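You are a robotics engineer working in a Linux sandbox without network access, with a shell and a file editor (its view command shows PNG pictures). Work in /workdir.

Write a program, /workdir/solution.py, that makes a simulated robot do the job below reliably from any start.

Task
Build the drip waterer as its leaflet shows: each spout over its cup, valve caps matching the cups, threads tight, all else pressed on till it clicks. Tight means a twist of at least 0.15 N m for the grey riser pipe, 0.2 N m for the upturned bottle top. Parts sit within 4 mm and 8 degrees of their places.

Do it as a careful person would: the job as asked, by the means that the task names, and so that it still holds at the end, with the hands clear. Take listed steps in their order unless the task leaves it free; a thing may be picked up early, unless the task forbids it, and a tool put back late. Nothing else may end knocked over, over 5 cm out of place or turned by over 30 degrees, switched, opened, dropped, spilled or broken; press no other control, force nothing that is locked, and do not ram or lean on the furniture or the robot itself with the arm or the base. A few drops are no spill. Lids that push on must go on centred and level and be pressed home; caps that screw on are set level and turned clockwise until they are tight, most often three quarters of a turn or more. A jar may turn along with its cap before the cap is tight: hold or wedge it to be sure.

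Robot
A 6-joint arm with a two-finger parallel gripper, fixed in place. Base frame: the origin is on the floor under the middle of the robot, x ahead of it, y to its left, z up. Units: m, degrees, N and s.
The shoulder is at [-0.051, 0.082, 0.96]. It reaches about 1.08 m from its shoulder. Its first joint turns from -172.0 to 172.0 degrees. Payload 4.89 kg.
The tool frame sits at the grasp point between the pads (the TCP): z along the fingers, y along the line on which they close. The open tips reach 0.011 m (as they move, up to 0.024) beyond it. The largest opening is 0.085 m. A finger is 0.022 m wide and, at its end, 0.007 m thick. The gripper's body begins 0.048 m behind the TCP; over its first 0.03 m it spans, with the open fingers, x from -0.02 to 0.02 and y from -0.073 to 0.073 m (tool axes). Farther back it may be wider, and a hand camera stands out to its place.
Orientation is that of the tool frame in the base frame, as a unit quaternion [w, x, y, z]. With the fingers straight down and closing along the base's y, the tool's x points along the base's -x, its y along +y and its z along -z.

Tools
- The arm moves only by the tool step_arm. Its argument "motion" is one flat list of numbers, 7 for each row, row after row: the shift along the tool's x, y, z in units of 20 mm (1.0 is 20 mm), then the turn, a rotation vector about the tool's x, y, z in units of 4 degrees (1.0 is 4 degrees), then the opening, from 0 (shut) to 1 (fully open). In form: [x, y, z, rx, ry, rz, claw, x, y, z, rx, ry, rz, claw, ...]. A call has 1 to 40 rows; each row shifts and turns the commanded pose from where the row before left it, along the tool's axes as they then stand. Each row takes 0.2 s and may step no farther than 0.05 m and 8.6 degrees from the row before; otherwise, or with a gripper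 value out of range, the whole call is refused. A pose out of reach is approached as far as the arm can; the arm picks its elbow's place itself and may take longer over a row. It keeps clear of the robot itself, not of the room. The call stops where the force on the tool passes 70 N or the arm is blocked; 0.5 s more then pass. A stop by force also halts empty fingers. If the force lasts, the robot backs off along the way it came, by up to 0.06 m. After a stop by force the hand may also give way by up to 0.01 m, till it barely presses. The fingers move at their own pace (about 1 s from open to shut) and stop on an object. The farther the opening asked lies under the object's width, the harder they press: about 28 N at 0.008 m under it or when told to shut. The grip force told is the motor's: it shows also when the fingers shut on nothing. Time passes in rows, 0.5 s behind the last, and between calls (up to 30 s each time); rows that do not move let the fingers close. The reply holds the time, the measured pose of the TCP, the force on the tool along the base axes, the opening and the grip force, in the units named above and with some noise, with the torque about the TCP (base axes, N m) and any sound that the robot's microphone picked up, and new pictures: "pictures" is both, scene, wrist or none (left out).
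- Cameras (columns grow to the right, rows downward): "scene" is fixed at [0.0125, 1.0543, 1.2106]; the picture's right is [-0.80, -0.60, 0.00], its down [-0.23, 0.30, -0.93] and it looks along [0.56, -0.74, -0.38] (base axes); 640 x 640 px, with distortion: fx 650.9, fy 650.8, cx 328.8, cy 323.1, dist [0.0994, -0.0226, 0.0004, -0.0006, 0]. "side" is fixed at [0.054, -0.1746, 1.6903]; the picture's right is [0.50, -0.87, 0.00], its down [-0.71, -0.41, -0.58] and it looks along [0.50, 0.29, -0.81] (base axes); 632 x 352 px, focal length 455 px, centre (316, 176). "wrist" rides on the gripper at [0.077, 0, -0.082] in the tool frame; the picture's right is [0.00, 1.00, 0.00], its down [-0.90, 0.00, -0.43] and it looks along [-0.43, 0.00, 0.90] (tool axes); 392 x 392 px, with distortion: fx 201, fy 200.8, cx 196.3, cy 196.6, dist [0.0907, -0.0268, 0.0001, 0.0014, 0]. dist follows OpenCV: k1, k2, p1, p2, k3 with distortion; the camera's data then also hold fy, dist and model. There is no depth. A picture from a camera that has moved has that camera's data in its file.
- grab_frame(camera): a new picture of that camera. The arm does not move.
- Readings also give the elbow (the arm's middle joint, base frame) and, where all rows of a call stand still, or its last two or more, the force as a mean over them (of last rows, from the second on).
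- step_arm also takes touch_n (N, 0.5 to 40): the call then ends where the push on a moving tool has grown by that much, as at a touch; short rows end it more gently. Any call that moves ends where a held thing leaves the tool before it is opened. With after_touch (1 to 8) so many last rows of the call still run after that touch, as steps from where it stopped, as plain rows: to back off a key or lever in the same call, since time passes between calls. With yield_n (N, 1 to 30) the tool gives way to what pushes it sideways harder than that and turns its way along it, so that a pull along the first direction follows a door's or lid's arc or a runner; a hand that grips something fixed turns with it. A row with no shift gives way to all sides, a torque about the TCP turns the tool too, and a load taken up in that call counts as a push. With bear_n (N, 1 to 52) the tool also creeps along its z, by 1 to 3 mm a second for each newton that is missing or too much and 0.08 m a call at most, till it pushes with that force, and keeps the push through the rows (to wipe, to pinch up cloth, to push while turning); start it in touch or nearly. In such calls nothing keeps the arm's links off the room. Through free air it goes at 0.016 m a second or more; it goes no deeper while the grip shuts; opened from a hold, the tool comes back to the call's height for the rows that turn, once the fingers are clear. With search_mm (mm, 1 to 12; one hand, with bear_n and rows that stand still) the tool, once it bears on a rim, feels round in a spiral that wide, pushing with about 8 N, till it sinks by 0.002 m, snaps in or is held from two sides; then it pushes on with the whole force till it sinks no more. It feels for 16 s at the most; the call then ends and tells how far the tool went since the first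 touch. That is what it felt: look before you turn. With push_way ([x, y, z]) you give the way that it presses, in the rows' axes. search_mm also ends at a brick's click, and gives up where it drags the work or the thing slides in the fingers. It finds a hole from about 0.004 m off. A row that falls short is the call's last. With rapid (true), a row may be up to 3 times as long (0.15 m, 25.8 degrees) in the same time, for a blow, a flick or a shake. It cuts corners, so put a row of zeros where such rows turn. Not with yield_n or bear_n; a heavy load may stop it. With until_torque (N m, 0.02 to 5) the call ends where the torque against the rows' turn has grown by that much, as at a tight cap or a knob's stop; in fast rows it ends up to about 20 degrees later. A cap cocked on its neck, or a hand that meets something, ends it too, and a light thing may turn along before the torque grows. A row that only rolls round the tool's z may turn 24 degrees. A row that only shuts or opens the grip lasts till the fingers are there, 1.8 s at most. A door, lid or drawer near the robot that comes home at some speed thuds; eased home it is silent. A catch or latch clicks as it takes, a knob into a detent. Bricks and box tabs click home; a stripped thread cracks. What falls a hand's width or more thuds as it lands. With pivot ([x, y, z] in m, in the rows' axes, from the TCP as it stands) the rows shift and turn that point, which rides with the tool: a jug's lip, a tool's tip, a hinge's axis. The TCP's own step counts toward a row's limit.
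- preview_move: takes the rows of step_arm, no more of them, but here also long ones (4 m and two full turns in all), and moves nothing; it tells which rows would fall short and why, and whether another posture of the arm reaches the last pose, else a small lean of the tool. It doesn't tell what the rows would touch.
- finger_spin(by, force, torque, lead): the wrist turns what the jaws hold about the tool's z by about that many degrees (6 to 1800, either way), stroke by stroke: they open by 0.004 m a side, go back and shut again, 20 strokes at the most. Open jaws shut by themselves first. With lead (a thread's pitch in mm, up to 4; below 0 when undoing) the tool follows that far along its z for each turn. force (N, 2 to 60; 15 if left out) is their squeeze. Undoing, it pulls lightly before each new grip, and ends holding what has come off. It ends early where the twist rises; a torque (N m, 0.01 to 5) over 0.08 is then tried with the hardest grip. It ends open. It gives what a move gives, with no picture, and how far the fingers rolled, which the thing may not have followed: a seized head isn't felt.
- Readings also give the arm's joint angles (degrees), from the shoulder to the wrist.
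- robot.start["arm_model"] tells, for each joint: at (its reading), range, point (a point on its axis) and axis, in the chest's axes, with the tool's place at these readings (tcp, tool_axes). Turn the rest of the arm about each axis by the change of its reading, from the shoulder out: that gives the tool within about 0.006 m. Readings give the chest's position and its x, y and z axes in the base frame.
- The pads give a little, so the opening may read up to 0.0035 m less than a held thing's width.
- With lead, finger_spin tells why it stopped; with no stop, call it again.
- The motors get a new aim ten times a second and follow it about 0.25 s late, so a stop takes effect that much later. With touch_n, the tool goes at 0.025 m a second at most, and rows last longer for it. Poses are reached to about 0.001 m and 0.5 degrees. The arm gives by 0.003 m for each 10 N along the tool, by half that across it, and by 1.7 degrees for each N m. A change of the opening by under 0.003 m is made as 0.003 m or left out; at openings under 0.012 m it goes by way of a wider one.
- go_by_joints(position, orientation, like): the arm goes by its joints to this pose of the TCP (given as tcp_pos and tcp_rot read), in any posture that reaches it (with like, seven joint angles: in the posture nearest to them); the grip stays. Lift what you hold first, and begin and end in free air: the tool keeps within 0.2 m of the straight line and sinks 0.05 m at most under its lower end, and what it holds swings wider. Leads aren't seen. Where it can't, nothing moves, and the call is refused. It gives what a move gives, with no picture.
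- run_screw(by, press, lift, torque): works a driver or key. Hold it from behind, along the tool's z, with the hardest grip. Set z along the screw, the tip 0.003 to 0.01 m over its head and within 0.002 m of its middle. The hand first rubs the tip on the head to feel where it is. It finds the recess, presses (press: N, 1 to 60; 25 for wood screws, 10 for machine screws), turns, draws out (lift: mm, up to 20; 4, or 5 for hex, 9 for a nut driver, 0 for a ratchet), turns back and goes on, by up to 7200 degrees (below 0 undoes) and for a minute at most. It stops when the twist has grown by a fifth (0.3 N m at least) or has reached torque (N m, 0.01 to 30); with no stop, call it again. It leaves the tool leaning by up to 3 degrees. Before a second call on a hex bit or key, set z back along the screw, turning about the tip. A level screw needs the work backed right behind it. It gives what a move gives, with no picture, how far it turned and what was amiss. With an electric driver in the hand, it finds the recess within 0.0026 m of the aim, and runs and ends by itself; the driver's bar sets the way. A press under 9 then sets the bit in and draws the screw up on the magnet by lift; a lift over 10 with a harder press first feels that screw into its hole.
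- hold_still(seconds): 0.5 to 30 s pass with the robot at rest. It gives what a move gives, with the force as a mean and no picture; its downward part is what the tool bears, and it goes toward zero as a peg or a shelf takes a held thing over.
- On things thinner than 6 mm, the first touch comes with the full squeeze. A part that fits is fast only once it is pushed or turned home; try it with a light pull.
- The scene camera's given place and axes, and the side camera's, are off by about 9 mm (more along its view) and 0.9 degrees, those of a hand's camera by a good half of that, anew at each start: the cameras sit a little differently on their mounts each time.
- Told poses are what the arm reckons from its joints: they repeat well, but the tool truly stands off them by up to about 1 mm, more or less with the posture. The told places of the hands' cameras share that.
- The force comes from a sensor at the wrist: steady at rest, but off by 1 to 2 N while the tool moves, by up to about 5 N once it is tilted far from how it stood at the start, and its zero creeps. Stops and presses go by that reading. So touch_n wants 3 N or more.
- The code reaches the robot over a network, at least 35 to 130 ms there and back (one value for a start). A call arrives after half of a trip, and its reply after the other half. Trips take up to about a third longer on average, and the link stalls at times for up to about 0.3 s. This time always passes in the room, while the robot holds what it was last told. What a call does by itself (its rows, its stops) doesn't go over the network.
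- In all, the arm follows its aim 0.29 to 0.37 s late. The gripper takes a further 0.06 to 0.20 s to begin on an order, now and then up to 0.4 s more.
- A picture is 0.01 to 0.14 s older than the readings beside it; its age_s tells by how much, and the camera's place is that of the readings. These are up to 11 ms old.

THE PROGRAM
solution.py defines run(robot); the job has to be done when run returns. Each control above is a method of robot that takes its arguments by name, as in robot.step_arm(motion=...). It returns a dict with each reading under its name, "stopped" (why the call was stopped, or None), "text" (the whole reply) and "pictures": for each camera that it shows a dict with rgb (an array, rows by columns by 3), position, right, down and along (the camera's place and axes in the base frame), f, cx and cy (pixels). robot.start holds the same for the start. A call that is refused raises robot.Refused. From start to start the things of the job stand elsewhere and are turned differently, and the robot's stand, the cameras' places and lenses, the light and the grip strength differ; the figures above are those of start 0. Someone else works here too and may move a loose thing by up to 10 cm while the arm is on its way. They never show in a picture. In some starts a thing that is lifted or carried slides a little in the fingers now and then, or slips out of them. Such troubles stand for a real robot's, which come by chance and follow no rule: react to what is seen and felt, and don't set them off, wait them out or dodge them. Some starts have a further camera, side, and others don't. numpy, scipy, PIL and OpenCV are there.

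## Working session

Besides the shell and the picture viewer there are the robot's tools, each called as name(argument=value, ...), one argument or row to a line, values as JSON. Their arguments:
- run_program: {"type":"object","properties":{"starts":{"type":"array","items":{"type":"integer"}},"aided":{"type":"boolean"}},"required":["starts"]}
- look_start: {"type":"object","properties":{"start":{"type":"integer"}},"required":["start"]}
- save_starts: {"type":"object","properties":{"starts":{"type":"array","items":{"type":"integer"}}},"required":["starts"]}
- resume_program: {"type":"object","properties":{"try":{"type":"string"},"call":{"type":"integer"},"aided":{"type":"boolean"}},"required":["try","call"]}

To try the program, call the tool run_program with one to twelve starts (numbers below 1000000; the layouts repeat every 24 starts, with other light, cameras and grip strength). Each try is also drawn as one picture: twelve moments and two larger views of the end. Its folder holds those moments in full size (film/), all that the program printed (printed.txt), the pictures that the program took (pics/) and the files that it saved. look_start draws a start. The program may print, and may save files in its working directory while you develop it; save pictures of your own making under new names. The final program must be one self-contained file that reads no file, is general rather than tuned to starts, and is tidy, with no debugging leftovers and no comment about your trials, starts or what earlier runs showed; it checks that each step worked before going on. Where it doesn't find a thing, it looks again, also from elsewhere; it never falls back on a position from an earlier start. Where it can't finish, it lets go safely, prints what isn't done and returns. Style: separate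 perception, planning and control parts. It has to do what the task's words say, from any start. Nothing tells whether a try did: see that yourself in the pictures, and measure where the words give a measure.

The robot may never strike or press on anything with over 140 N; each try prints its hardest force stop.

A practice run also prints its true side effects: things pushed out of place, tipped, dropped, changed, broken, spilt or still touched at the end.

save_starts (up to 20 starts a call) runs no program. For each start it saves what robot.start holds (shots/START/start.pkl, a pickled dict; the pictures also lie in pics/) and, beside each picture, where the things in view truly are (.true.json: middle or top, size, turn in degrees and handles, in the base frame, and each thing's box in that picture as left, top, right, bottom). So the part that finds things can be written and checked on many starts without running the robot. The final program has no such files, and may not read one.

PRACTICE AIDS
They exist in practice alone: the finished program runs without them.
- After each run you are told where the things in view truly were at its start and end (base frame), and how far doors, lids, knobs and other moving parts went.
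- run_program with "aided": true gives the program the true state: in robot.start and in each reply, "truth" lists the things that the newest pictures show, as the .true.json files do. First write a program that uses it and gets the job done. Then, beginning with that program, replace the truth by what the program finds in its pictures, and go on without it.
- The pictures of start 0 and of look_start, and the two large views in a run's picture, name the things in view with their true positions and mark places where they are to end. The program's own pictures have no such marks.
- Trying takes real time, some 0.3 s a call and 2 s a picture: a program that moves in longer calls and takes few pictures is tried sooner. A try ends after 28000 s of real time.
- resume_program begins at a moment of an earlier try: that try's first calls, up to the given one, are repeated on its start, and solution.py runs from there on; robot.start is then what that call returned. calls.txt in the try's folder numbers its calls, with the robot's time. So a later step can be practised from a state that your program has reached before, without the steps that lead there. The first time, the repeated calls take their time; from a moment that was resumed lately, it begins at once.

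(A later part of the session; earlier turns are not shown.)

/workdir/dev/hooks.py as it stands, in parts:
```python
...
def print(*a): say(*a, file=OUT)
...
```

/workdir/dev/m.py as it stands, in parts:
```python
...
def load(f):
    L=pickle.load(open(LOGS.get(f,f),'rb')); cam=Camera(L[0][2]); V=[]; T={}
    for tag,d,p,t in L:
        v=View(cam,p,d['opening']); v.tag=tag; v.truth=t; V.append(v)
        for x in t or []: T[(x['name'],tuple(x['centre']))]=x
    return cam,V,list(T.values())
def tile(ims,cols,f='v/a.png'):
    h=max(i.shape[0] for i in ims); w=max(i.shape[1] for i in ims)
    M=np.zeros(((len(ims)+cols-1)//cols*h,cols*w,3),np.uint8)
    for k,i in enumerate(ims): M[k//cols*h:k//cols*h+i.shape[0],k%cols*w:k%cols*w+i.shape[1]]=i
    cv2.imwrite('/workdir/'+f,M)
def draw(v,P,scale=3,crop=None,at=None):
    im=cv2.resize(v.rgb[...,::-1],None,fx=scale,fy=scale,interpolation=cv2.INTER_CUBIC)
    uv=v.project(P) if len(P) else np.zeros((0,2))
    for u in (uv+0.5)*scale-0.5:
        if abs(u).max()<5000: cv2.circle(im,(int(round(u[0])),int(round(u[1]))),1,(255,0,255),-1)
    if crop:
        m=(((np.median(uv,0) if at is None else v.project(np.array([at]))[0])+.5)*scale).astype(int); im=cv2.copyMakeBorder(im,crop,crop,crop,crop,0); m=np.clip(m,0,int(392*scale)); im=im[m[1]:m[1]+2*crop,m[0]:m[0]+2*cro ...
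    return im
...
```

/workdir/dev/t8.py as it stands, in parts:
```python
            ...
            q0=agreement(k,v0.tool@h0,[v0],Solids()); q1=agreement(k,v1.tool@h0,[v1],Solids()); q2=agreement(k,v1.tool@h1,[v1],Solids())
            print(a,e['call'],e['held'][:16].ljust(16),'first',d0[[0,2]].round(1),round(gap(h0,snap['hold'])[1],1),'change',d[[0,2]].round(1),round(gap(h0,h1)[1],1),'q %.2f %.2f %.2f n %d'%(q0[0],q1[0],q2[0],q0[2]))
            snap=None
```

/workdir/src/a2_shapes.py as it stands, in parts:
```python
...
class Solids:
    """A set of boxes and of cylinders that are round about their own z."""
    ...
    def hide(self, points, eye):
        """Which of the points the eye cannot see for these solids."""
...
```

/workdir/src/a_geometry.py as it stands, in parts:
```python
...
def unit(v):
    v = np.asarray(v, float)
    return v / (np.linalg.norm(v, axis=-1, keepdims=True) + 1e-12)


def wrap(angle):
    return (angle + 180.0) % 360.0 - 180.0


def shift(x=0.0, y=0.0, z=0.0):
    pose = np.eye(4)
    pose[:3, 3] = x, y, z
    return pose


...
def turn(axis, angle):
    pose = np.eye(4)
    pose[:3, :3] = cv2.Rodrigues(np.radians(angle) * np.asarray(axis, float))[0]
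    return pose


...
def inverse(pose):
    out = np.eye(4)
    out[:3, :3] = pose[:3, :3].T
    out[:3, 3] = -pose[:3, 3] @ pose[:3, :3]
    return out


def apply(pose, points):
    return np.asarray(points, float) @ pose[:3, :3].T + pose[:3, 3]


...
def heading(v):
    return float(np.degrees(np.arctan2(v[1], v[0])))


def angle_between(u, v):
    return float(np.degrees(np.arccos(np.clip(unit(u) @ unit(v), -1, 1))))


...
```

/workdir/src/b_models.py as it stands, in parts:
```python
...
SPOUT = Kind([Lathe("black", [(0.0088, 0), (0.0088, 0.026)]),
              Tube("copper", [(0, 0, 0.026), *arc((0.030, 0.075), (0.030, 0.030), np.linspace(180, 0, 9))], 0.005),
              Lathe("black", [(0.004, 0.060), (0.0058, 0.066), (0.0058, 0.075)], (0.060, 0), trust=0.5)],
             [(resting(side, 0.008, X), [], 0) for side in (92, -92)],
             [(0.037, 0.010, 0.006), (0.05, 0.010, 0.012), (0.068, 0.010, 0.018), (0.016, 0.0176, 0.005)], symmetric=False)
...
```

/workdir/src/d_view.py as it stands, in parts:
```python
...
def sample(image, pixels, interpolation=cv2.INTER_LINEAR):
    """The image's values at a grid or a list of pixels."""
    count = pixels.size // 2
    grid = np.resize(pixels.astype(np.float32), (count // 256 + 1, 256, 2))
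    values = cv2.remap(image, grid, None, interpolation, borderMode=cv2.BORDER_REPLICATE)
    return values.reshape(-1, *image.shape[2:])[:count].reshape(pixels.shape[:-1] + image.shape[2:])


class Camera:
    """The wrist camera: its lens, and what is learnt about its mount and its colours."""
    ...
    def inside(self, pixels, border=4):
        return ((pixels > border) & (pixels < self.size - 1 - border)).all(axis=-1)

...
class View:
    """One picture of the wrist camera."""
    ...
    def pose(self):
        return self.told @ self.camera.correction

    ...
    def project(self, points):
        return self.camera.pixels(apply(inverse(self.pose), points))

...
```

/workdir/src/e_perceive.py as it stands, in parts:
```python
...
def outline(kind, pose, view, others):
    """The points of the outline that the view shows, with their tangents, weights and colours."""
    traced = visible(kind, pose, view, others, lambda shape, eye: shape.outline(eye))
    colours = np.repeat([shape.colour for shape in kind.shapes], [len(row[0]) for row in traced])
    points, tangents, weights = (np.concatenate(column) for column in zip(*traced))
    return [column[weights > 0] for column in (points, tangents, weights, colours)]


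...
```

```bash
cd /workdir; cat src/a_geometry.py; sed -n 60,106p src/c_arm.py; sed -n '/^class Tube/,$p' src/a2_shapes.py
```

```text
"""Builds the drip waterer of the leaflet with a six-joint arm and its wrist camera.

The file runs from the general to the particular: geometry, models of the parts and of the
robot, perception, planning, control and, last, the job itself. Lengths are in metres, angles
in degrees unless a name says otherwise, and poses are 4 x 4 matrices in the robot's base frame.
"""
import contextlib
import functools
import heapq
import itertools
from collections import namedtuple

import cv2
import numpy as np
from scipy.spatial.transform import Rotation

# ======================================================================================
# Geometry
# ======================================================================================

X, Y, Z = np.eye(3)


def first(row):
    return row[0]


def unit(v):
    v = np.asarray(v, float)
    return v / (np.linalg.norm(v, axis=-1, keepdims=True) + 1e-12)


def wrap(angle):
    return (angle + 180.0) % 360.0 - 180.0


def shift(x=0.0, y=0.0, z=0.0):
    pose = np.eye(4)
    pose[:3, 3] = x, y, z
    return pose


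def raised(pose, height):
    return shift(z=height) @ pose


def turn(axis, angle):
    pose = np.eye(4)
    pose[:3, :3] = cv2.Rodrigues(np.radians(angle) * np.asarray(axis, float))[0]
    return pose


def twist(v):
    """The pose of a shift v[:3] and a rotation vector v[3:] in radians."""
    pose = shift(*v[:3])
    pose[:3, :3] = cv2.Rodrigues(np.array(v[3:], float))[0]
    return pose


def inverse(pose):
    out = np.eye(4)
    out[:3, :3] = pose[:3, :3].T
    out[:3, 3] = -pose[:3, 3] @ pose[:3, :3]
    return out


def apply(pose, points):
    return np.asarray(points, float) @ pose[:3, :3].T + pose[:3, 3]


def rotation_vector(pose):
    return np.degrees(Rotation.from_matrix(pose[:3, :3]).as_rotvec())


def heading(v):
    return float(np.degrees(np.arctan2(v[1], v[0])))


def angle_between(u, v):
    return float(np.degrees(np.arccos(np.clip(unit(u) @ unit(v), -1, 1))))


def gap(a, b):
    """The distance and the angle between two poses."""
    step = inverse(a) @ b
    return np.linalg.norm(step[:3, 3]), np.linalg.norm(rotation_vector(step))


def blend(a, b, share):
    step = inverse(a) @ b
    return a @ twist(share * np.r_[step[:3, 3], np.radians(rotation_vector(step))])


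def along(origin, axis):
    """A pose at origin whose z runs along axis."""
    axis = unit(axis)
    return shift(*origin) @ turn(Z, heading(axis)) @ turn(Y, angle_between(axis, Z))


def flat(x, y, z, yaw=0.0):
    return shift(x, y, z) @ turn(Z, yaw)


FLIP = turn(Y, 180)
def fingertip_edges():
    """Points and tangents of the edges that the camera sees of the tips of the fully open fingers."""
    corners = np.array([(9.1, 50.7, 0.2), (9.1, 50.7, 10.2), (9.1, 42.3, 10.2), (-10.2, 42.3, 10.2),
                        (-10.2, 42.3, -14.8)]) / 1000
    edges = [(a * [1, side, 1], b * [1, side, 1]) for side in (-1, 1) for a, b in zip(corners, corners[1:])]
    return (np.concatenate([np.linspace(a, b, 7)[1:-1] for a, b in edges]),
            np.repeat([unit(b - a) for a, b in edges], 5, axis=0))


def link(start, end, width, thickness):
    """A flat link of a finger between two (y, z) points of the tool frame."""
    (y0, z0), (y1, z1) = start, end
    pose = shift(0, (y0 + y1) / 2, (z0 + z1) / 2) @ turn(X, -np.degrees(np.arctan2(y1 - y0, z1 - z0)))
    return Solids([pose], [[width / 2, thickness / 2, (np.hypot(y1 - y0, z1 - z0) + thickness) / 2]], [False])


@functools.lru_cache(maxsize=None)
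def hand_solids(opening_mm):
    """The gripper without its camera, in the tool frame."""
    inner, tip = opening_mm / 2000, tip_reach(opening_mm / 1000)
    knuckle = np.array([inner + 0.0075, tip - 0.0445])
    joint = knuckle + [0.018, -0.0065]
    swing = np.arctan2(0.037, 0.044) - np.arctan2(knuckle[0] - 0.0132, knuckle[1] + 0.0775) - 0.119
    crank = np.array([0.0306 + 0.0317 * np.cos(swing), -0.0835 + 0.0317 * np.sin(swing)])
    finger = Solids.join([cuboid((-PAD_WIDTH / 2, PAD_WIDTH / 2), (inner, inner + 0.0075), (tip - 0.0375, tip)),
                          link(knuckle + [0.001, 0.020], joint, 0.016, 0.012),
                          link(knuckle, (0.0132, -0.0775), 0.039, 0.013),
                          link(joint, crank, 0.027, 0.013), link(crank, (0.0306, -0.0835), 0.027, 0.013)])
    return Solids.join([finger, finger.moved(turn(Z, 180)), cuboid((-0.02, 0.02), (-0.04, 0.04), (-0.1, -0.056)),
                        rod(-0.16 * Z, -0.08 * Z, 0.04)])


@functools.lru_cache(maxsize=None)
def hand_spheres(opening_mm):
    """The gripper with its camera and bracket, in the tool frame."""
    extras = [(0.083, 0, -0.094, 0.027), (0.056, 0, -0.11, 0.016), (0, 0, -0.165, 0.046), (0, 0, -0.2, 0.046),
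              *((-0.044, y, z, 0.019) for y in (-0.01, 0.01) for z in (-0.082, -0.102))]
    return np.r_[hand_solids(opening_mm).spheres(), extras]


def arm_spheres(q):
    """The wrist, the forearm and the elbow."""
    elbow, wrist, centre, normal, tool = arm_frames(q)
    bend = wrist + WRIST_SIDE * normal
    chains = [(elbow, wrist, 9, 0.055), (elbow, elbow + 0.14 * normal, 3, 0.075), (wrist, bend, 4, 0.055),
              (bend - 0.15 * (centre - bend), centre, 3, 0.055), (centre, centre - 0.02 * tool[:3, 2], 2, 0.055)]
    return np.concatenate([np.c_[np.linspace(a, b, n), np.full(n, r)] for a, b, n, r in chains])
class Tube:
    """A round bar along a path of points."""

    def __init__(self, colour, path, radius, trust=1.0):
        self.colour, self.radius, self.trust = colour, radius, trust
        path = np.array(path, float)
        self.solids = Solids.join(rod(a, b, radius) for a, b in zip(path, path[1:]))
        self.points = np.concatenate([np.linspace(a, b, 2 * n + 1)[1::2] for a, b in zip(path, path[1:])
                                      for n in [int(np.clip(np.linalg.norm(b - a) / 0.004, 1, 24))]])
        self.tangents = unit(np.gradient(self.points, axis=0))

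    def outline(self, eye):
        side = np.cross(self.tangents, unit(eye - self.points))
        keep = np.linalg.norm(side, axis=1) > 0.4
        points, tangents, side = self.points[keep], self.tangents[keep], unit(side[keep]) * self.radius
        return np.r_[points + side, points - side], np.r_[tangents, -tangents], np.full(2 * keep.sum(), self.trust)

    def skin(self, eye):
        return self.points + unit(eye - self.points) * self.radius
```

```bash
cd /workdir; cat > dev/mkhand.py <<'E'
# dataset of in-hand spout pictures
exec(open('/workdir/dev/m.py').read())
out=[]
for d in sorted(glob.glob('/workdir/runs/02[3-9]_start*')):
    s=int(d.split('start')[1]); r=int(d.split('/')[-1][:3])
    try: L=pickle.load(open(d+'/log.pkl','rb'))
    except Exception as e: continue
    snap=None
    for e in L:
        if e['held'] and 'spout' in e['held']:
            if e['by'][0]=='SNAP': snap=e
            elif e['by'][0].startswith('set_down') and any('spout' in t['name'] for t in e['truth']):
                out.append(dict(key=(r,s,e['call']),e=e,snap=snap,first=L[0]['picture'],corr=L[-1]['correction'],tint=None))
    if out and out[-1]['key'][:2]==(r,s):
        cam=Camera(L[0]['picture'])
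        for e in L[:40]: View(cam,e['picture'],e['opening'])
        for o in out:
            if o['key'][:2]==(r,s): o['tint']=list(cam.table_tints); o['first']={**o['first'],'rgb':o['first']['rgb']}
pickle.dump(out,open('/tmp/hand.pkl','wb')); print(len(out)); print(out[0]['e']['truth'][0])
import collections
print(collections.Counter((tuple(inverse(o['e']['hold'])[:3,1].round(1)),round(angle_between(inverse(o['e']['hold'])[:3,2],-Z)),round(inverse(o['e']['hold'])[0,0]),round(inverse(o['e']['hold'])[2,3],2)) for o in out).most_common())
E
python dev/mkhand.py
```

```text
142
{'name': 'slate waterer base', 'centre': [0.62, 0.204, 0.749], 'size': [0.4, 0.16, 0.058], 'yaw': -92.0, 'tilt': 0, 'foot_top_z': [0.72, 0.778]}
[(((np.float64(0.3), np.float64(-1.0), np.float64(0.0)), 12, 1, np.float64(0.06)), 47), (((np.float64(0.0), np.float64(-1.0), np.float64(-0.0)), 0, 1, np.float64(0.06)), 27), (((np.float64(0.5), np.float64(-0.9), np.float64(0.0)), 12, 1, np.float64(0.06)), 24), (((np.float64(-0.3), np.float64(-1.0), np.float64(0.0)), 12, 1, np.float64(0.06)), 21), (((np.float64(0.5), np.float64(0.9), np.float64(0.0)), 12, -1, np.float64(0.06)), 8), (((np.float64(-0.0), np.float64(1.0), np.float64(0.0)), 0, -1, np.float64(0.06)), 3), (((np.float64(1.0), np.float64(-0.3), np.float64(0.0)), 36, 0, np.float64(0.05)), 3), (((np.float64(-0.5), np.float64(-0.9), np.float64(0.0)), 12, 1, np.float64(0.06)), 2), (((np.float64(1.0), np.float64(0.1), np.float64(-0.0)), 55, 0, np.float64(0.03)), 2), (((np.float64(-1.0), np.float64(-0.3), np.float64(-0.0)), 55, 0, np.float64(0.05)), 1), (((np.float64(1.0), np.float64(-0.1), np.float64(-0.0)), 45, 0, np.float64(0.05)), 1), (((np.float64(-1.0), np.float64(0.1), np.float64(0.0)), 45, 0, np.float64(0.05)), 1), (((np.float64(-1.0), np.float64(0.0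), np.float64(-0.0)), 55, 0, np.float64(0.05)), 1), (((np.float64(-1.0), np.float64(0.1), np.float64(-0.0)), 55, 0, np.float64(0.05)), 1)]
```

```bash
cd /workdir; cat > dev/hand.py <<'E'
exec(open('/workdir/dev/m.py').read())
D=pickle.load(open('/tmp/hand.pkl','rb'))
def prep(o):
    cam=Camera(o['first']); cam.correction=o['corr']; cam.table_tints=list(o['tint']); e=o['e']
    v=View(cam,e['picture'],e['opening']); P=v.tool@e['hold']
    mine=apply(P,[0.0285,0,0.055]); t=min([t for t in e['truth'] if 'spout' in t['name']],key=lambda t:np.linalg.norm(t['centre']-mine))
    return v,P,t
def error(P,t):
    return P[:3,:3].T@(t['centre']-apply(P,[0.0285,0,0.055]))*1000, angle_between(P[:3,2],Z),t['tilt'], wrap(t['yaw']-heading(P[:3,0])-90)
E
cat > dev/t13.py <<'E'
exec(open('/workdir/dev/hand.py').read())
ims=[]
for o in D:
    v,P,t=prep(o); off,_,tilt,yaw=error(P,t)
    if np.linalg.norm(off)>2.5 or tilt>2 or len(ims)%6==5:
        im=draw(v,apply(P,outline(SPOUT,P,v,Solids())[0]),1); 
        cv2.putText(im,'%s z%.0f t%d y%.0f'%(o['key'],off[2],tilt,yaw),(4,14),0,0.45,(0,255,255),1); ims.append(im[:,40:352])
tile(ims[-24:],6); print(len(ims))
E
python dev/t13.py
```

```text
41
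```

View /workdir/v/a.png

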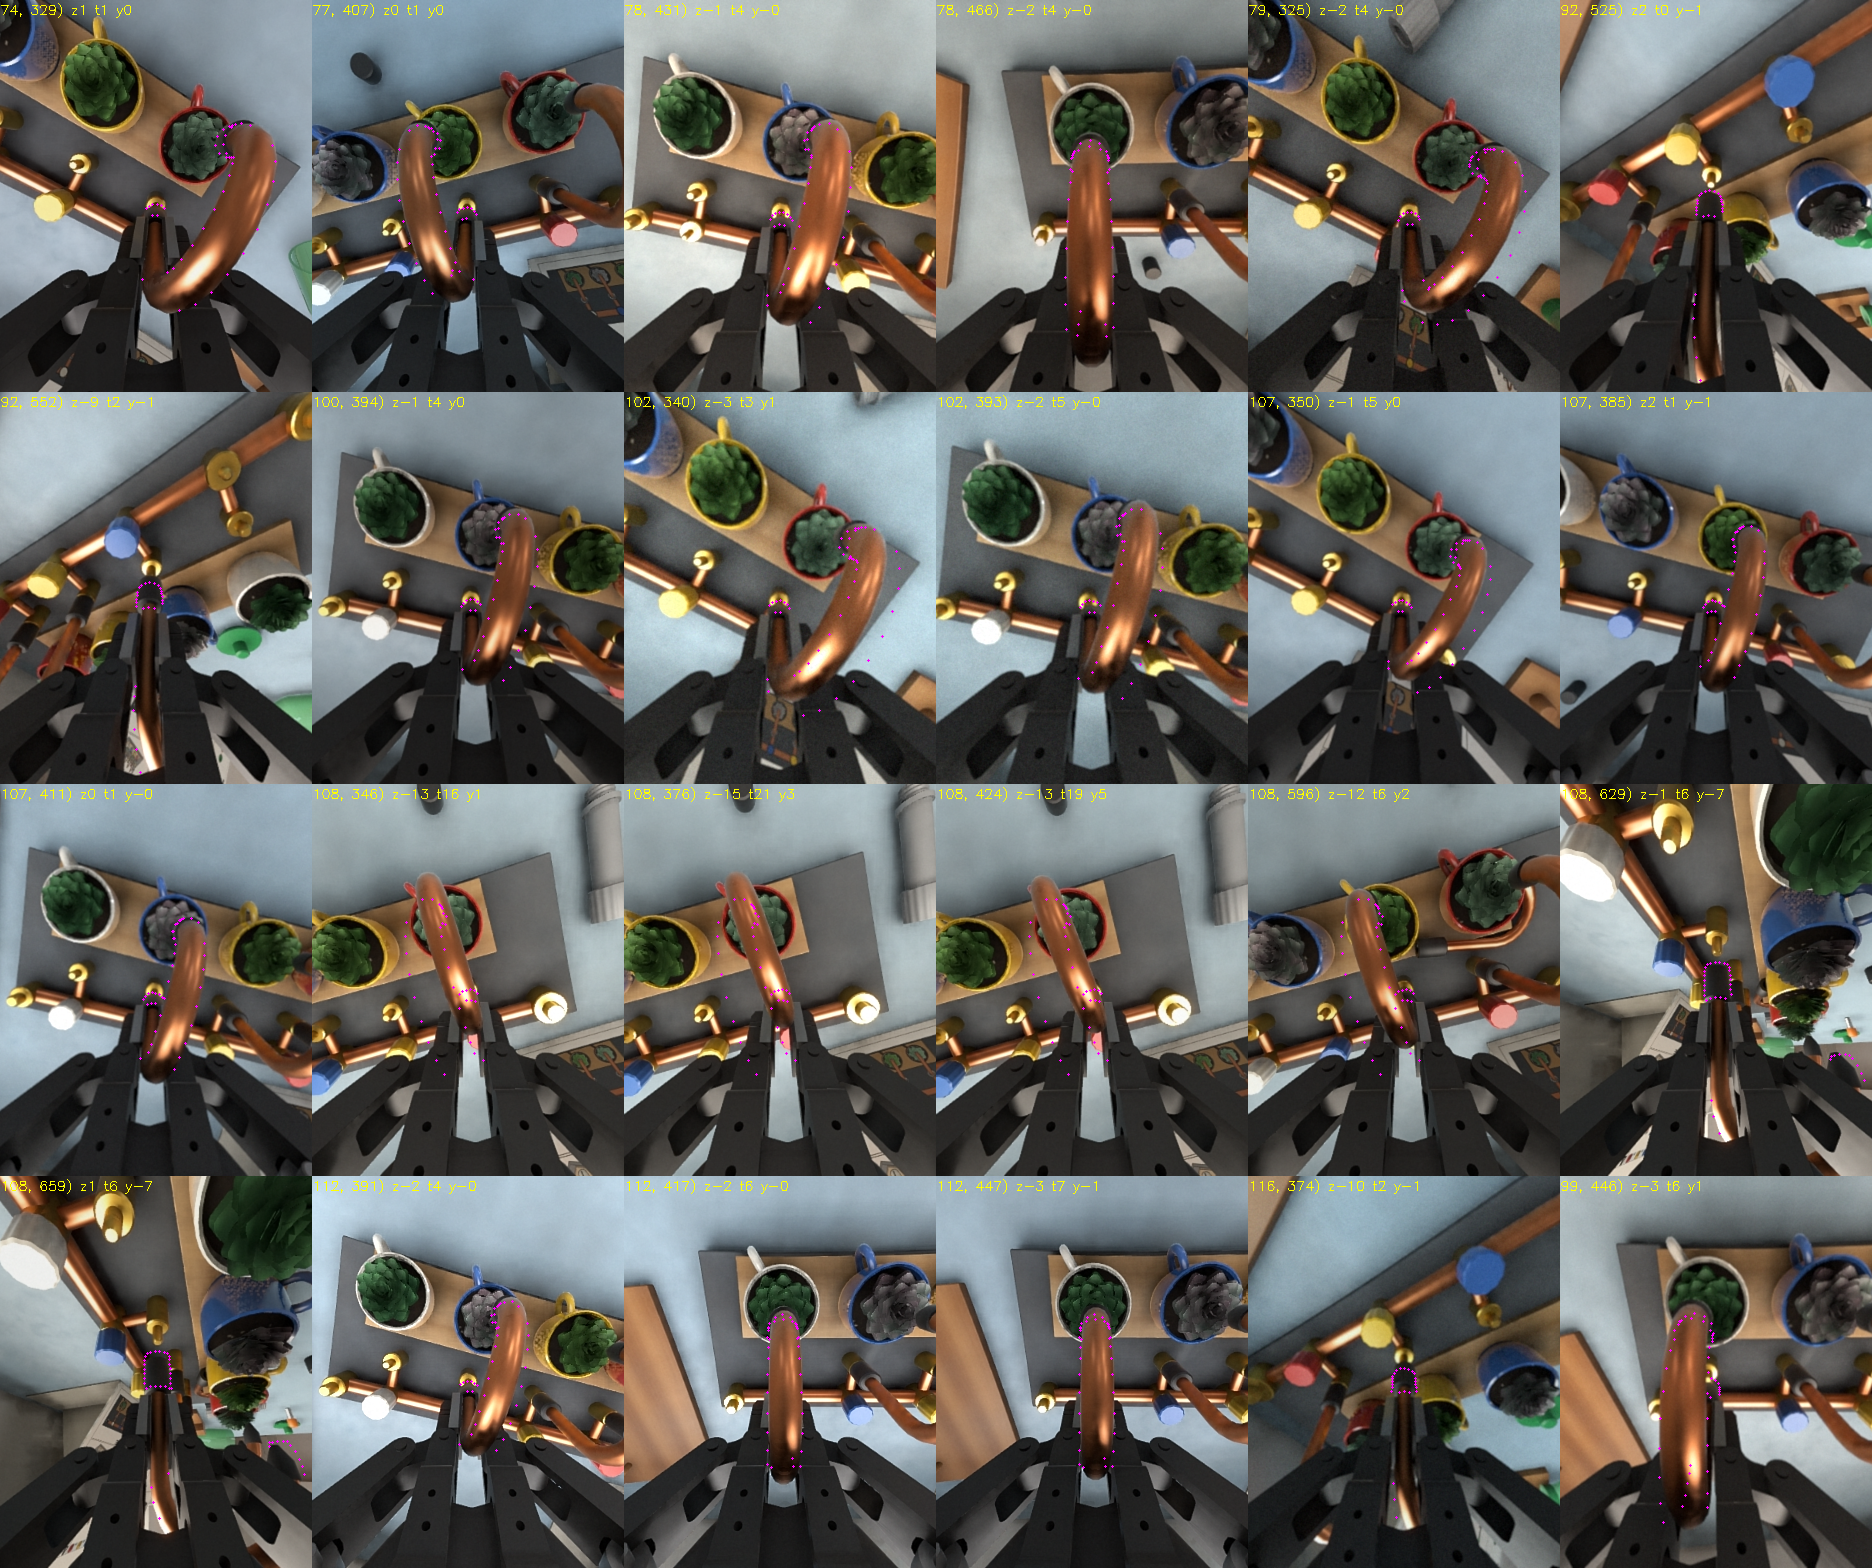

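```bash
cd /workdir; sed -n '/^class Solids/,/^class Tube/p' src/a2_shapes.py; sed -n 1,58p src/c_arm.py | grep -n "CAMERA_MOUNT\|tip_reach\|PAD_WIDTH"
```

```text
class Solids:
    """A set of boxes and of cylinders that are round about their own z."""

    def __init__(self, poses=(), halves=(), is_round=()):
        self.poses = np.array(poses, float).reshape(-1, 4, 4)
        self.halves = np.array(halves, float).reshape(-1, 3)
        self.is_round = np.array(is_round, bool)

    @staticmethod
    def join(sets):
        sets = [Solids(), *sets]
        return Solids(*(np.concatenate([getattr(s, key) for s in sets]) for key in ("poses", "halves", "is_round")))

    def moved(self, pose):
        return Solids(pose @ self.poses, self.halves, self.is_round)

    def grown(self, margin):
        return Solids(self.poses, np.maximum(self.halves + margin, 1e-4), self.is_round)

    def only(self, chosen):
        return Solids(self.poses[chosen], self.halves[chosen], self.is_round[chosen])

    def near(self, point, radius):
        return self.only(self.distances([point])[:, 0] < radius)

    def local(self, points):
        return (np.asarray(points, float)[None] - self.poses[:, None, :3, 3]) @ self.poses[:, :3, :3]

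    def distances(self, points):
        """Signed distances, solids by points."""
        q = np.abs(self.local(points))
        q[self.is_round, :, :2] = np.linalg.norm(q[self.is_round, :, :2], axis=2, keepdims=True) * [1, -1]
        q -= self.halves[:, None]
        return np.linalg.norm(np.maximum(q, 0), axis=2) + np.minimum(q.max(axis=2), 0)

    def distance(self, points):
        return self.distances(points).min(axis=0, initial=1.0)

    def hide(self, points, eye):
        """Which of the points the eye cannot see for these solids."""
        if not len(points):
            return np.zeros(0, bool)
        middle = points.mean(axis=0)
        reach = np.linalg.norm(points - middle, axis=1).max() + np.linalg.norm(eye - middle) / 20
        near = self.only(self.distances(np.linspace(middle, eye, 11)).min(axis=1) < reach)
        start = near.local(points)
        ray = near.local([eye]) - start + 1e-9
        low, high = (-near.halves[:, None] - start) / ray, (near.halves[:, None] - start) / ray
        enter, leave = np.minimum(low, high), np.maximum(low, high)
        s, d = start[near.is_round, :, :2], ray[near.is_round, :, :2]
        a, b = (d * d).sum(axis=2), (s * d).sum(axis=2)
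        root = b * b - a * ((s * s).sum(axis=2) - near.halves[near.is_round, :1] ** 2)
        root = np.sign(root) * np.sqrt(np.abs(root))
        enter[near.is_round, :, 0], leave[near.is_round, :, 0] = (-b - root) / a, (-b + root) / a
        return (np.maximum(enter.max(axis=2), 0) < np.minimum(leave.min(axis=2), 1)).any(axis=0)

    def spheres(self):
        """Rows of centre and radius that fill the solids, for collision checks."""
        rows = []
        for pose, half, is_round in zip(self.poses, self.halves, self.is_round):
            radius = max(half.min(), half.max() / 8)
            counts = np.ceil(np.maximum(half - radius, 0) / radius / 0.7 - 1e-6).astype(int) + 1
            grid = np.array(list(itertools.product(*(np.linspace(-1, 1, n) for n in counts))))
            grid *= np.maximum(half - radius, 0)
            if is_round:
                grid[:, :2] *= np.minimum(1, (half[0] - radius) / (np.hypot(*grid[:, :2].T) + 1e-9))[:, None]
            rows.append(np.c_[apply(pose, grid), np.full(len(grid), radius)])
        return np.concatenate(rows)


def bottom(spheres, pose):
    """The height of the lowest point of the spheres at that pose."""
    return (apply(pose, spheres[:, :3])[:, 2] - spheres[:, 3]).min()


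def cuboid(x, y, z):
    """The solid that spans the given ranges."""
    low, high = np.array([x, y, z], float).T
    return Solids([shift(*(low + high) / 2)], [np.abs(high - low) / 2], [False])


def rod(start, end, radius):
    start, end = np.asarray(start, float), np.asarray(end, float)
    half = np.linalg.norm(end - start) / 2
    return Solids([along((start + end) / 2, end - start)], [[radius, radius, half]], [True])


class Lathe:
    """A body of revolution about a vertical line; its profile lists (radius, height) from the foot up."""

    def __init__(self, colour, profile, at=(0.0, 0.0), trust=1.0):
        self.colour, self.origin, self.trust = colour, np.array([*at, 0.0]), trust
        self.profile = p = np.array([(0, profile[0][1]), *profile, (0, profile[-1][1])], float)
        step = np.diff(p, axis=0)
        self.lengths = np.linalg.norm(step, axis=1)
        self.normals = np.c_[step[:, 1], -step[:, 0]] / self.lengths[:, None]
        self.solids = Solids.join(rod(self.origin + a[1] * Z, self.origin + b[1] * Z, max(a[0], b[0]) * 0.7
                                      + min(a[0], b[0]) * 0.3) for a, b in zip(p, p[1:]) if b[1] > a[1])
        counts = np.ceil(self.lengths / 0.004).astype(int)
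        self.face = np.repeat(np.arange(len(step)), counts)
        self.samples = np.concatenate([a + d * ((np.arange(n) + 0.5) / n)[:, None]
                                       for a, d, n in zip(p, step, counts)])

    @staticmethod
    def spin(profile_vectors, angle):
        r, z = profile_vectors.T
        return np.c_[r * np.cos(angle), r * np.sin(angle), z]

    def unhidden(self, points, eye):
        probes = points[:, None] + unit(eye - points)[:, None] * np.geomspace(0.002, 0.12, 16)[:, None]
        r, z = self.profile[1:-1].T
        wall = np.interp(probes[..., 2], z + 1e-7 * np.arange(len(z)), r, left=0, right=0)
        return (np.hypot(probes[..., 0], probes[..., 1]) + 0.0005 > wall).all(axis=1)

    def outline(self, eye):
        """Points, tangents (anticlockwise as the eye sees them) and weights of the silhouette and the sharp rims."""
        eye = eye - self.origin
        distance, bearing = np.hypot(eye[0], eye[1]) + 1e-9, np.arctan2(eye[1], eye[0])
        normal = self.normals[self.face]
        cosine = ((self.samples - [0, eye[2]]) * normal).sum(axis=1) / (np.maximum(normal[:, 0], 1e-3) * distance)
        on = (np.abs(cosine) < 0.97) & (normal[:, 0] > 0.2)
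        parts = []
        for side in (1, -1):
            angle = bearing + side * np.arccos(cosine[on])
            parts.append((self.spin(self.samples[on], angle), side * self.spin(normal[on, ::-1] * [-1, 1], angle),
                          np.ones(on.sum())))
        for (r, z), below, above in zip(self.profile[1:-1], self.normals, self.normals[1:]):
            if below[0] * above[1] <= below[1] * above[0]:
                continue
            angle = np.linspace(0, 2 * np.pi, int(np.clip(r / 0.0005, 10, 44)), endpoint=False)
            facing = [n[0] * (distance * np.cos(angle - bearing) - r) + n[1] * (eye[2] - z) > 0 for n in (below, above)]
            weight = (facing[0] != facing[1]) + 0.4 * (facing[0] & facing[1]) * (below @ above < 0.7)
            parts.append((self.spin(np.array([[r, z]] * len(angle)), angle),
                          np.c_[-np.sin(angle), np.cos(angle), 0 * angle] * (2 * facing[1] - 1)[:, None], weight))
        points, tangents, weights = (np.concatenate(column) for column in zip(*parts))
        keep = weights > 0
        keep[keep] = self.unhidden(points[keep], eye)
        return points[keep] + self.origin, tangents[keep], weights[keep] * self.trust

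    def skin(self, eye):
        """Points of the surface that face the eye."""
        eye = eye - self.origin
        rows = np.repeat(np.arange(len(self.face)), 5)
        angle = np.arctan2(eye[1], eye[0]) + np.tile([-2.4, -0.8, 0, 0.8, 2.4], len(self.face))
        points, normals = self.spin(self.samples[rows], angle), self.spin(self.normals[self.face[rows]], angle)
        points = points[(normals * unit(eye - points)).sum(axis=1) > 0.4]
        return points[self.unhidden(points, eye)] + self.origin


class Slab:
    """A box with round holes in its top, given as (x, y, radius); only the rims of its top are traced."""

    def __init__(self, colour, x, y, z, holes=(), trust=1.0, lean=0):
        pose = turn(Y, -lean)
        self.colour, self.solids, self.trust, self.up = colour, cuboid(x, y, z).moved(pose), trust, pose[:3, 2]
        corners = np.array([(x[0], y[0], z[1]), (x[1], y[0], z[1]), (x[1], y[1], z[1]), (x[0], y[1], z[1])])
        points, tangents = [], []
        for a, b in zip(corners, np.roll(corners, -1, axis=0)):
            points.append(np.linspace(a, b, int(np.clip(np.linalg.norm(b - a) / 0.006, 8, 30)))[1:-1])
            tangents.append(np.tile(unit(b - a), (len(points[-1]), 1)))
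        angle = np.linspace(0, 2 * np.pi, 32, endpoint=False)
        grid = np.array([(u, v, z[1]) for u in np.linspace(*x, 14)[1:-1] for v in np.linspace(*y, 8)[1:-1]])
        for u, v, radius in holes:
            points.append(np.c_[u + radius * np.cos(angle), v + radius * np.sin(angle), z[1] + 0 * angle])
            tangents.append(np.c_[np.sin(angle), -np.cos(angle), 0 * angle])
            grid = grid[np.hypot(grid[:, 0] - u, grid[:, 1] - v) > radius + 0.003]
        self.points, self.tangents = apply(pose, np.concatenate(points)), apply(pose, np.concatenate(tangents))
        self.grid = apply(pose, grid)

    def outline(self, eye):
        keep = (np.cross(self.tangents, self.up) * unit(eye - self.points)).sum(axis=1) < 0.02
        return self.points[keep], self.tangents[keep], np.full(keep.sum(), self.trust)

    def skin(self, eye):
        return self.grid


class Tube:
10:MAX_OPENING, PAD_WIDTH = 0.085, 0.022
52:CAMERA_MOUNT = shift(0.07694, -0.00007, -0.08134) @ turn(Y, -25.48) @ turn(Z, 90)
55:def tip_reach(opening):
```

```bash
cd /workdir; cat > dev/t14.py <<'E'
exec(open('/workdir/dev/hand.py').read())
def slid(pose, view, pivot_height=0.036):
    tube=SPOUT.shapes[1]; beads=tube.points
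    R,G=view.image[...,0],view.image[...,1]
    redness=np.clip((R-G)/(R+G+10),0,0.2)
    random=np.random.default_rng(0); pivot=shift(z=pivot_height); closing=view.tool[:3,1]@pose[:3,:3]
    ring=np.c_[np.cos(np.arange(16)*np.pi/8),np.sin(np.arange(16)*np.pi/8)]
    def moved(x): return pose@pivot@turn(closing,x[1])@shift(*np.cross(closing,Z)*x[3]/1000)@turn(Z,x[2])@shift(z=-x[0]/1000)@inverse(pivot)
    def score(x,image,d):
        P=apply(moved(x),beads); rays=P-view.eye; dist=np.linalg.norm(rays,axis=1); u=rays/dist[:,None]
        a=unit(np.cross(u,view.tool[:3,1])); b=np.cross(u,a)
        out=(a[:,None]*ring[:,:1]+b[:,None]*ring[:,1:]).reshape(-1,3)
        rim=np.repeat(P,16,axis=0)+tube.radius*out
        free=(unit(rim-view.eye)@u.T<np.cos(0.96*tube.radius/dist)).all(axis=1)
        rim,out=rim[free],out[free]
        px=view.project(rim); n=unit(view.project(rim+1e-4*out)-px)
        ok=view.camera.inside(px)&~view.hand.hide(rim,view.eye)
        v=np.clip((sample(image,px-d*n)-sample(image,px+d*n))/0.1,-0.3,1)[ok]
        return (v.sum())/(len(v)+15)
    sd=np.array([7.,7,4,0.7]); 
    def prior(x): return 0.01*np.abs(x/sd).sum()
    X=np.r_[np.zeros((1,4)),random.normal(0,1,(300,4))*sd+[5,0,0,0]]
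    for k,spread in enumerate(np.geomspace(0.4,0.02,12)):
        d=1+10*spread
        image=cv2.GaussianBlur(redness,(0,0),0.6*d)
        S=np.array([score(x,image,d)-prior(x) for x in X]); o=np.argsort(-S); best=X[o[0]]
        E=X[o[:10]]; X=np.r_[E,np.repeat(E,6,axis=0)+random.normal(0,spread,(60,4))*sd]
    return moved(best),best,S.max(),score(np.zeros(4),image,d)
t0=time.time()
sel=D[int(sys.argv[1])::int(sys.argv[2])]
for o in sel:
    v,P,t=prep(o); off,_,tilt,yaw=error(P,t); Q,x,s,s0=slid(P,v); off2,mt,_,yaw2=error(Q,t)
    G=inverse(o['e']['hold'])
    print(o['key'],'y',G[:2,1].round(1),'before',off.round(1),tilt,'%.1f'%yaw,'| after',off2.round(1),'tilt %.0f yaw %.1f'%(mt,yaw2),'| x',x.round(1),'%.2f %.2f'%(s,s0))
print(time.time()-t0,len(sel))
E
(python dev/t14.py 0 6 > /tmp/a.txt & python dev/t14.py 3 6 > /tmp/b.txt; wait); cat /tmp/a.txt /tmp/b.txt
```

```text
(23, 0, 372) y [-1.  -0.3] before [ 0.9 -0.8  0.4] 3 0.1 | after [ 1.  -1.2  0.4] tilt 1 yaw -0.1 | x [ 0.2  1.1  0.2 -0. ] 0.77 0.49
(23, 17, 341) y [ 0.3 -1. ] before [0.2 0.4 1.4] 1 -0.8 | after [0.3 0.7 0.8] tilt 2 yaw -0.3 | x [ 0.3  1.7 -0.6 -0.5] 0.47 0.27
(23, 18, 390) y [-0.3 -1. ] before [0.5 0.2 1.2] 1 0.0 | after [0.4 0.1 1.6] tilt 0 yaw -0.1 | x [ 0.4 -0.1  0.2 -0.1] 0.48 0.46
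(23, 19, 651) y [-0.5 -0.9] before [ 1.5 -5.1 -2.1] 1 -9.0 | after [ 2.1 -0.5 -0.6] tilt 0 yaw -0.1 | x [ 1.6  0.2 -8.9  0.1] 0.54 0.08
(23, 29, 313) y [-0.3 -1. ] before [1.1 0.  1. ] 1 -1.5 | after [0.9 0.8 1.4] tilt 1 yaw -0.1 | x [ 1.2  1.5 -1.4 -0.6] 0.45 0.30
(23, 3, 355) y [ 0.3 -1. ] before [ 0.7 -0.7 -1.7] 1 -0.3 | after [ 0.7 -0.7 -0.2] tilt 1 yaw -0.5 | x [ 1.6  0.2  0.1 -0.1] 0.51 0.22
(23, 36, 455) y [ 1.  -0.3] before [0.4 0.8 0. ] 0 0.3 | after [ 1.5  4.6 -1.6] tilt 13 yaw 0.4 | x [ 0.7 12.8  0.2 -0. ] 0.45 0.16
(27, 19, 366) y [ 0.5 -0.9] before [ 2.2 -1.6  0.2] 0 -0.5 | after [ 2.2 -1.4 -0.5] tilt 0 yaw 0.0 | x [-0.7 -0.2 -0.5 -0. ] 0.51 0.29
(27, 73, 388) y [ 0.3 -1. ] before [-0.8  0.7  0.8] 1 1.1 | after [-1.4  0.1  1.3] tilt 1 yaw 0.2 | x [ 0.9  0.8  0.9 -0.9] 0.50 0.19
(27, 77, 381) y [-0.3 -1. ] before [ 1.6 -0.3 -0.4] 1 0.3 | after [ 1.5 -0.7  2.2] tilt 0 yaw -0.5 | x [ 2.9  0.6  0.8 -0.2] 0.54 0.34
(27, 78, 431) y [ 0.3 -1. ] before [ 1.9 -0.1 -0.5] 4 -0.4 | after [ 1.1 -0.2  0.8] tilt 1 yaw -0.2 | x [ 0.5 -1.7 -0.2 -0.3] 0.42 0.17
(27, 81, 348) y [ 0.5 -0.9] before [-0.1  0.1  0.8] 1 0.4 | after [-0.6 -0.4 -0.1] tilt 2 yaw -0.0 | x [-1.7 -1.8  0.4  0. ] 0.53 0.30
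(27, 82, 496) y [ 0.3 -1. ] before [ 1.1 -0.1  0.4] 1 -1.7 | after [1.1 0.9 2.8] tilt 1 yaw 0.2 | x [ 2.9  0.9 -1.9 -0.3] 0.49 0.26
(27, 87, 343) y [ 0.5 -0.9] before [1.4 0.2 0.7] 1 0.5 | after [ 0.8 -0.6  0.5] tilt 1 yaw -0.4 | x [-0.7 -1.   0.9 -0.3] 0.58 0.30
(27, 92, 552) y [0.5 0.9] before [ 1.2 -2.1 -8.8] 2 -1.4 | after [ 1.9 -2.6  0.5] tilt 7 yaw -1.7 | x [12.2 -5.9  0.1  0. ] 0.45 0.19
(28, 100, 341) y [ 0.5 -0.9] before [0.2 0.7 0.9] 1 0.7 | after [-0.1  0.2  0.5] tilt 0 yaw 0.0 | x [-0.6 -0.6  0.7 -0.1] 0.56 0.39
(28, 102, 393) y [ 0.3 -1. ] before [ 2.2  0.4 -2.1] 5 -0.4 | after [ 0.5 -0.1  1.8] tilt 4 yaw -0.3 | x [ 1.8 -4.2 -0.1 -0.5] 0.45 0.06
(28, 107, 350) y [ 0.5 -0.9] before [ 1.7  0.7 -1.5] 5 0.4 | after [ 0.5 -0.1  2.6] tilt 3 yaw 0.4 | x [ 2.8 -2.8  0.1 -0.6] 0.59 0.08
(28, 108, 424) y [-0.3 -1. ] before [  5.9   0.5 -12.9] 19 4.7 | after [ 1.7 -1.5  0. ] tilt 22 yaw -2.6 | x [  1.1 -21.7   6.    0.2] 0.48 0.03
(28, 110, 362) y [ 0.3 -1. ] before [-0.5  0.8  0.5] 1 1.0 | after [-0.4 -0.1  0.6] tilt 1 yaw -0.9 | x [ 1.   1.8  1.9 -0.5] 0.53 0.28
(28, 112, 417) y [-0. -1.] before [ 1.2  0.2 -2.4] 6 -0.4 | after [-0.8  0.4  0.2] tilt 6 yaw 0.0 | x [-0.6 -6.2 -0.4 -0. ] 0.65 0.40
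(28, 116, 347) y [0.5 0.9] before [ 0.1 -2.1  0.5] 1 -2.3 | after [ 0.3 -1.7  0.8] tilt 1 yaw -1.4 | x [-0.1  0.8 -0.9 -0.4] 0.44 0.39
(28, 119, 411) y [ 0.3 -1. ] before [-1.5 -0.6 -0. ] 1 -2.0 | after [-1.6  0.2  0.7] tilt 1 yaw -0.4 | x [ 1.1  0.9 -1.7 -0.4] 0.38 0.20
(28, 99, 367) y [ 0.5 -0.9] before [-0.9  0.1  0.3] 1 0.8 | after [-1.1 -0.4  0.7] tilt 0 yaw -0.0 | x [ 0.3 -0.3  0.9 -0.2] 0.46 0.22
15.809544086456299 24
(23, 0, 448) y [ 0.3 -1. ] before [1.5 0.4 0.6] 1 0.2 | after [0.9 0.2 1.1] tilt 1 yaw 0.1 | x [ 0.1 -0.8  0.1 -0.4] 0.48 0.38
(23, 17, 451) y [-0.5 -0.9] before [ 2.  -0.5 -1.6] 3 -0.8 | after [1.1 0.3 0.3] tilt 4 yaw -0.3 | x [-0.1 -4.1 -0.6  0.3] 0.57 0.05
(23, 19, 528) y [ 0.3 -1. ] before [ 1.1 -2.7  1. ] 1 -2.7 | after [ 1.4 -1.1  0.5] tilt 2 yaw 0.3 | x [ 0.8  2.7 -3.  -0.7] 0.49 0.14
(23, 22, 399) y [-0. -1.] before [ 1.5 -0.4  1.3] 1 0.8 | after [ 0.1 -0.9  0.7] tilt 3 yaw -0.1 | x [-2.1 -3.1  0.9 -0.3] 0.56 0.27
(23, 29, 452) y [-0.3 -1. ] before [ 1.3  0.  -0.1] 0 0.4 | after [1.2 0.2 1.1] tilt 0 yaw 0.6 | x [ 1.1 -0.2 -0.3  0. ] 0.46 0.32
(23, 36, 376) y [-0.3 -1. ] before [ 0.4  0.9 -0.5] 1 -0.3 | after [0.3 1.1 1.3] tilt 1 yaw 0.2 | x [ 2.3  1.1 -0.5 -0.4] 0.44 0.16
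(23, 4, 392) y [-0. -1.] before [ 0.6 -0.7  0.9] 1 -2.4 | after [-0.2  0.4  0.5] tilt 2 yaw -0.2 | x [-1.6 -2.4 -2.2  0. ] 0.59 0.05
(27, 19, 445) y [-0. -1.] before [ 1.6 -0.8  0.1] 0 0.5 | after [ 1.1 -0.8  0.2] tilt 1 yaw 0.5 | x [-0.7 -1.6 -0.1  0. ] 0.50 0.48
(27, 74, 356) y [ 0.3 -1. ] before [0.6 0.8 1. ] 1 0.7 | after [-0.1  0.2  0.2] tilt 0 yaw -0.0 | x [-0.9 -0.2  0.7 -0.7] 0.48 0.39
(27, 77, 459) y [0.5 0.9] before [ 0.5 -1.6 -0.3] 1 -1.6 | after [ 0.7 -1.2 -0.6] tilt 0 yaw -0.7 | x [-0.2  0.1 -0.9 -0.2] 0.49 0.46
(27, 79, 351) y [ 0.3 -1. ] before [ 1.9  0.5 -1.1] 1 -0.2 | after [ 1.7  0.3 -0. ] tilt 1 yaw -0.3 | x [ 1.3  0.3  0.2 -0.4] 0.50 0.34
(27, 81, 428) y [-0. -1.] before [-0.6  0.4  0.7] 1 0.6 | after [-1.7  0.1 -0.4] tilt 2 yaw -0.2 | x [-2.1 -2.1  0.8 -0.3] 0.58 0.26
(27, 85, 372) y [ 0.3 -1. ] before [1.6 0.  1.3] 1 0.1 | after [ 1.1 -0.4  1. ] tilt 1 yaw -0.6 | x [ 0.3  1.1  0.6 -0.9] 0.47 0.43
(27, 87, 422) y [-0. -1.] before [ 1.5 -0.   0.5] 1 0.5 | after [ 0.5 -0.2  0.8] tilt 3 yaw 0.1 | x [-1.  -2.5  0.4 -0.1] 0.58 0.46
(27, 95, 400) y [ 0.3 -1. ] before [1. 0. 1.] 1 1.0 | after [ 0.8 -0.5  2.1] tilt 1 yaw 0.0 | x [ 0.5 -1.2  1.   0.2] 0.57 0.25
(28, 100, 420) y [-0. -1.] before [-0.  -0.1  0.7] 1 -0.3 | after [-1.   0.1 -0.1] tilt 4 yaw 0.1 | x [-2.5 -3.4 -0.5  0.2] 0.61 0.43
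(28, 104, 385) y [-0.3 -1. ] before [ 0.4 -0.5  0. ] 1 0.2 | after [ 0.1 -0.8  0.8] tilt 0 yaw -0.6 | x [ 0.9  0.3  0.9 -0.4] 0.56 0.42
(28, 107, 437) y [-0. -1.] before [ 1.  -0.7 -0.3] 1 -1.4 | after [ 0.2 -0.3  0.3] tilt 2 yaw -0.4 | x [-0.7 -2.3 -1.  -0.1] 0.67 0.30
(28, 108, 629) y [ 1.  -0.3] before [-0.2 -4.3 -1.3] 6 -7.5 | after [ 1.5  1.6 -3. ] tilt 20 yaw -7.3 | x [ 0.5 20.6  0.8  0.5] 0.41 0.31
(28, 112, 339) y [ 0.5 -0.9] before [0.6 0.8 0. ] 1 -0.2 | after [-0.1  0.6  0.4] tilt 1 yaw 0.1 | x [-0.1 -1.1 -0.3 -0.4] 0.64 0.35
(28, 115, 361) y [ 0.3 -1. ] before [0.3 0.2 0.7] 1 0.4 | after [0.2 0.1 0.9] tilt 1 yaw 0.2 | x [-0.2 -0.7  0.2  0.1] 0.45 0.39
(28, 116, 432) y [0. 1.] before [ 1.1 -1.1  1. ] 1 -0.8 | after [-0.2 -1.   4. ] tilt 3 yaw -0.7 | x [ 1.4  3.2 -0.1  0.1] 0.52 0.44
(28, 96, 373) y [ 0.3 -1. ] before [-0.9 -0.1  0.8] 1 0.2 | after [-1.3 -0.3  2.5] tilt 1 yaw -0.1 | x [ 2.2  1.   0.3 -0.7] 0.51 0.24
(28, 99, 446) y [-0. -1.] before [ 1.9  0.6 -2.6] 6 0.5 | after [-0.6  0.5 -0.1] tilt 8 yaw 0.3 | x [-1.5 -7.7  0.2 -0. ] 0.47 0.17
14.698355197906494 24
```

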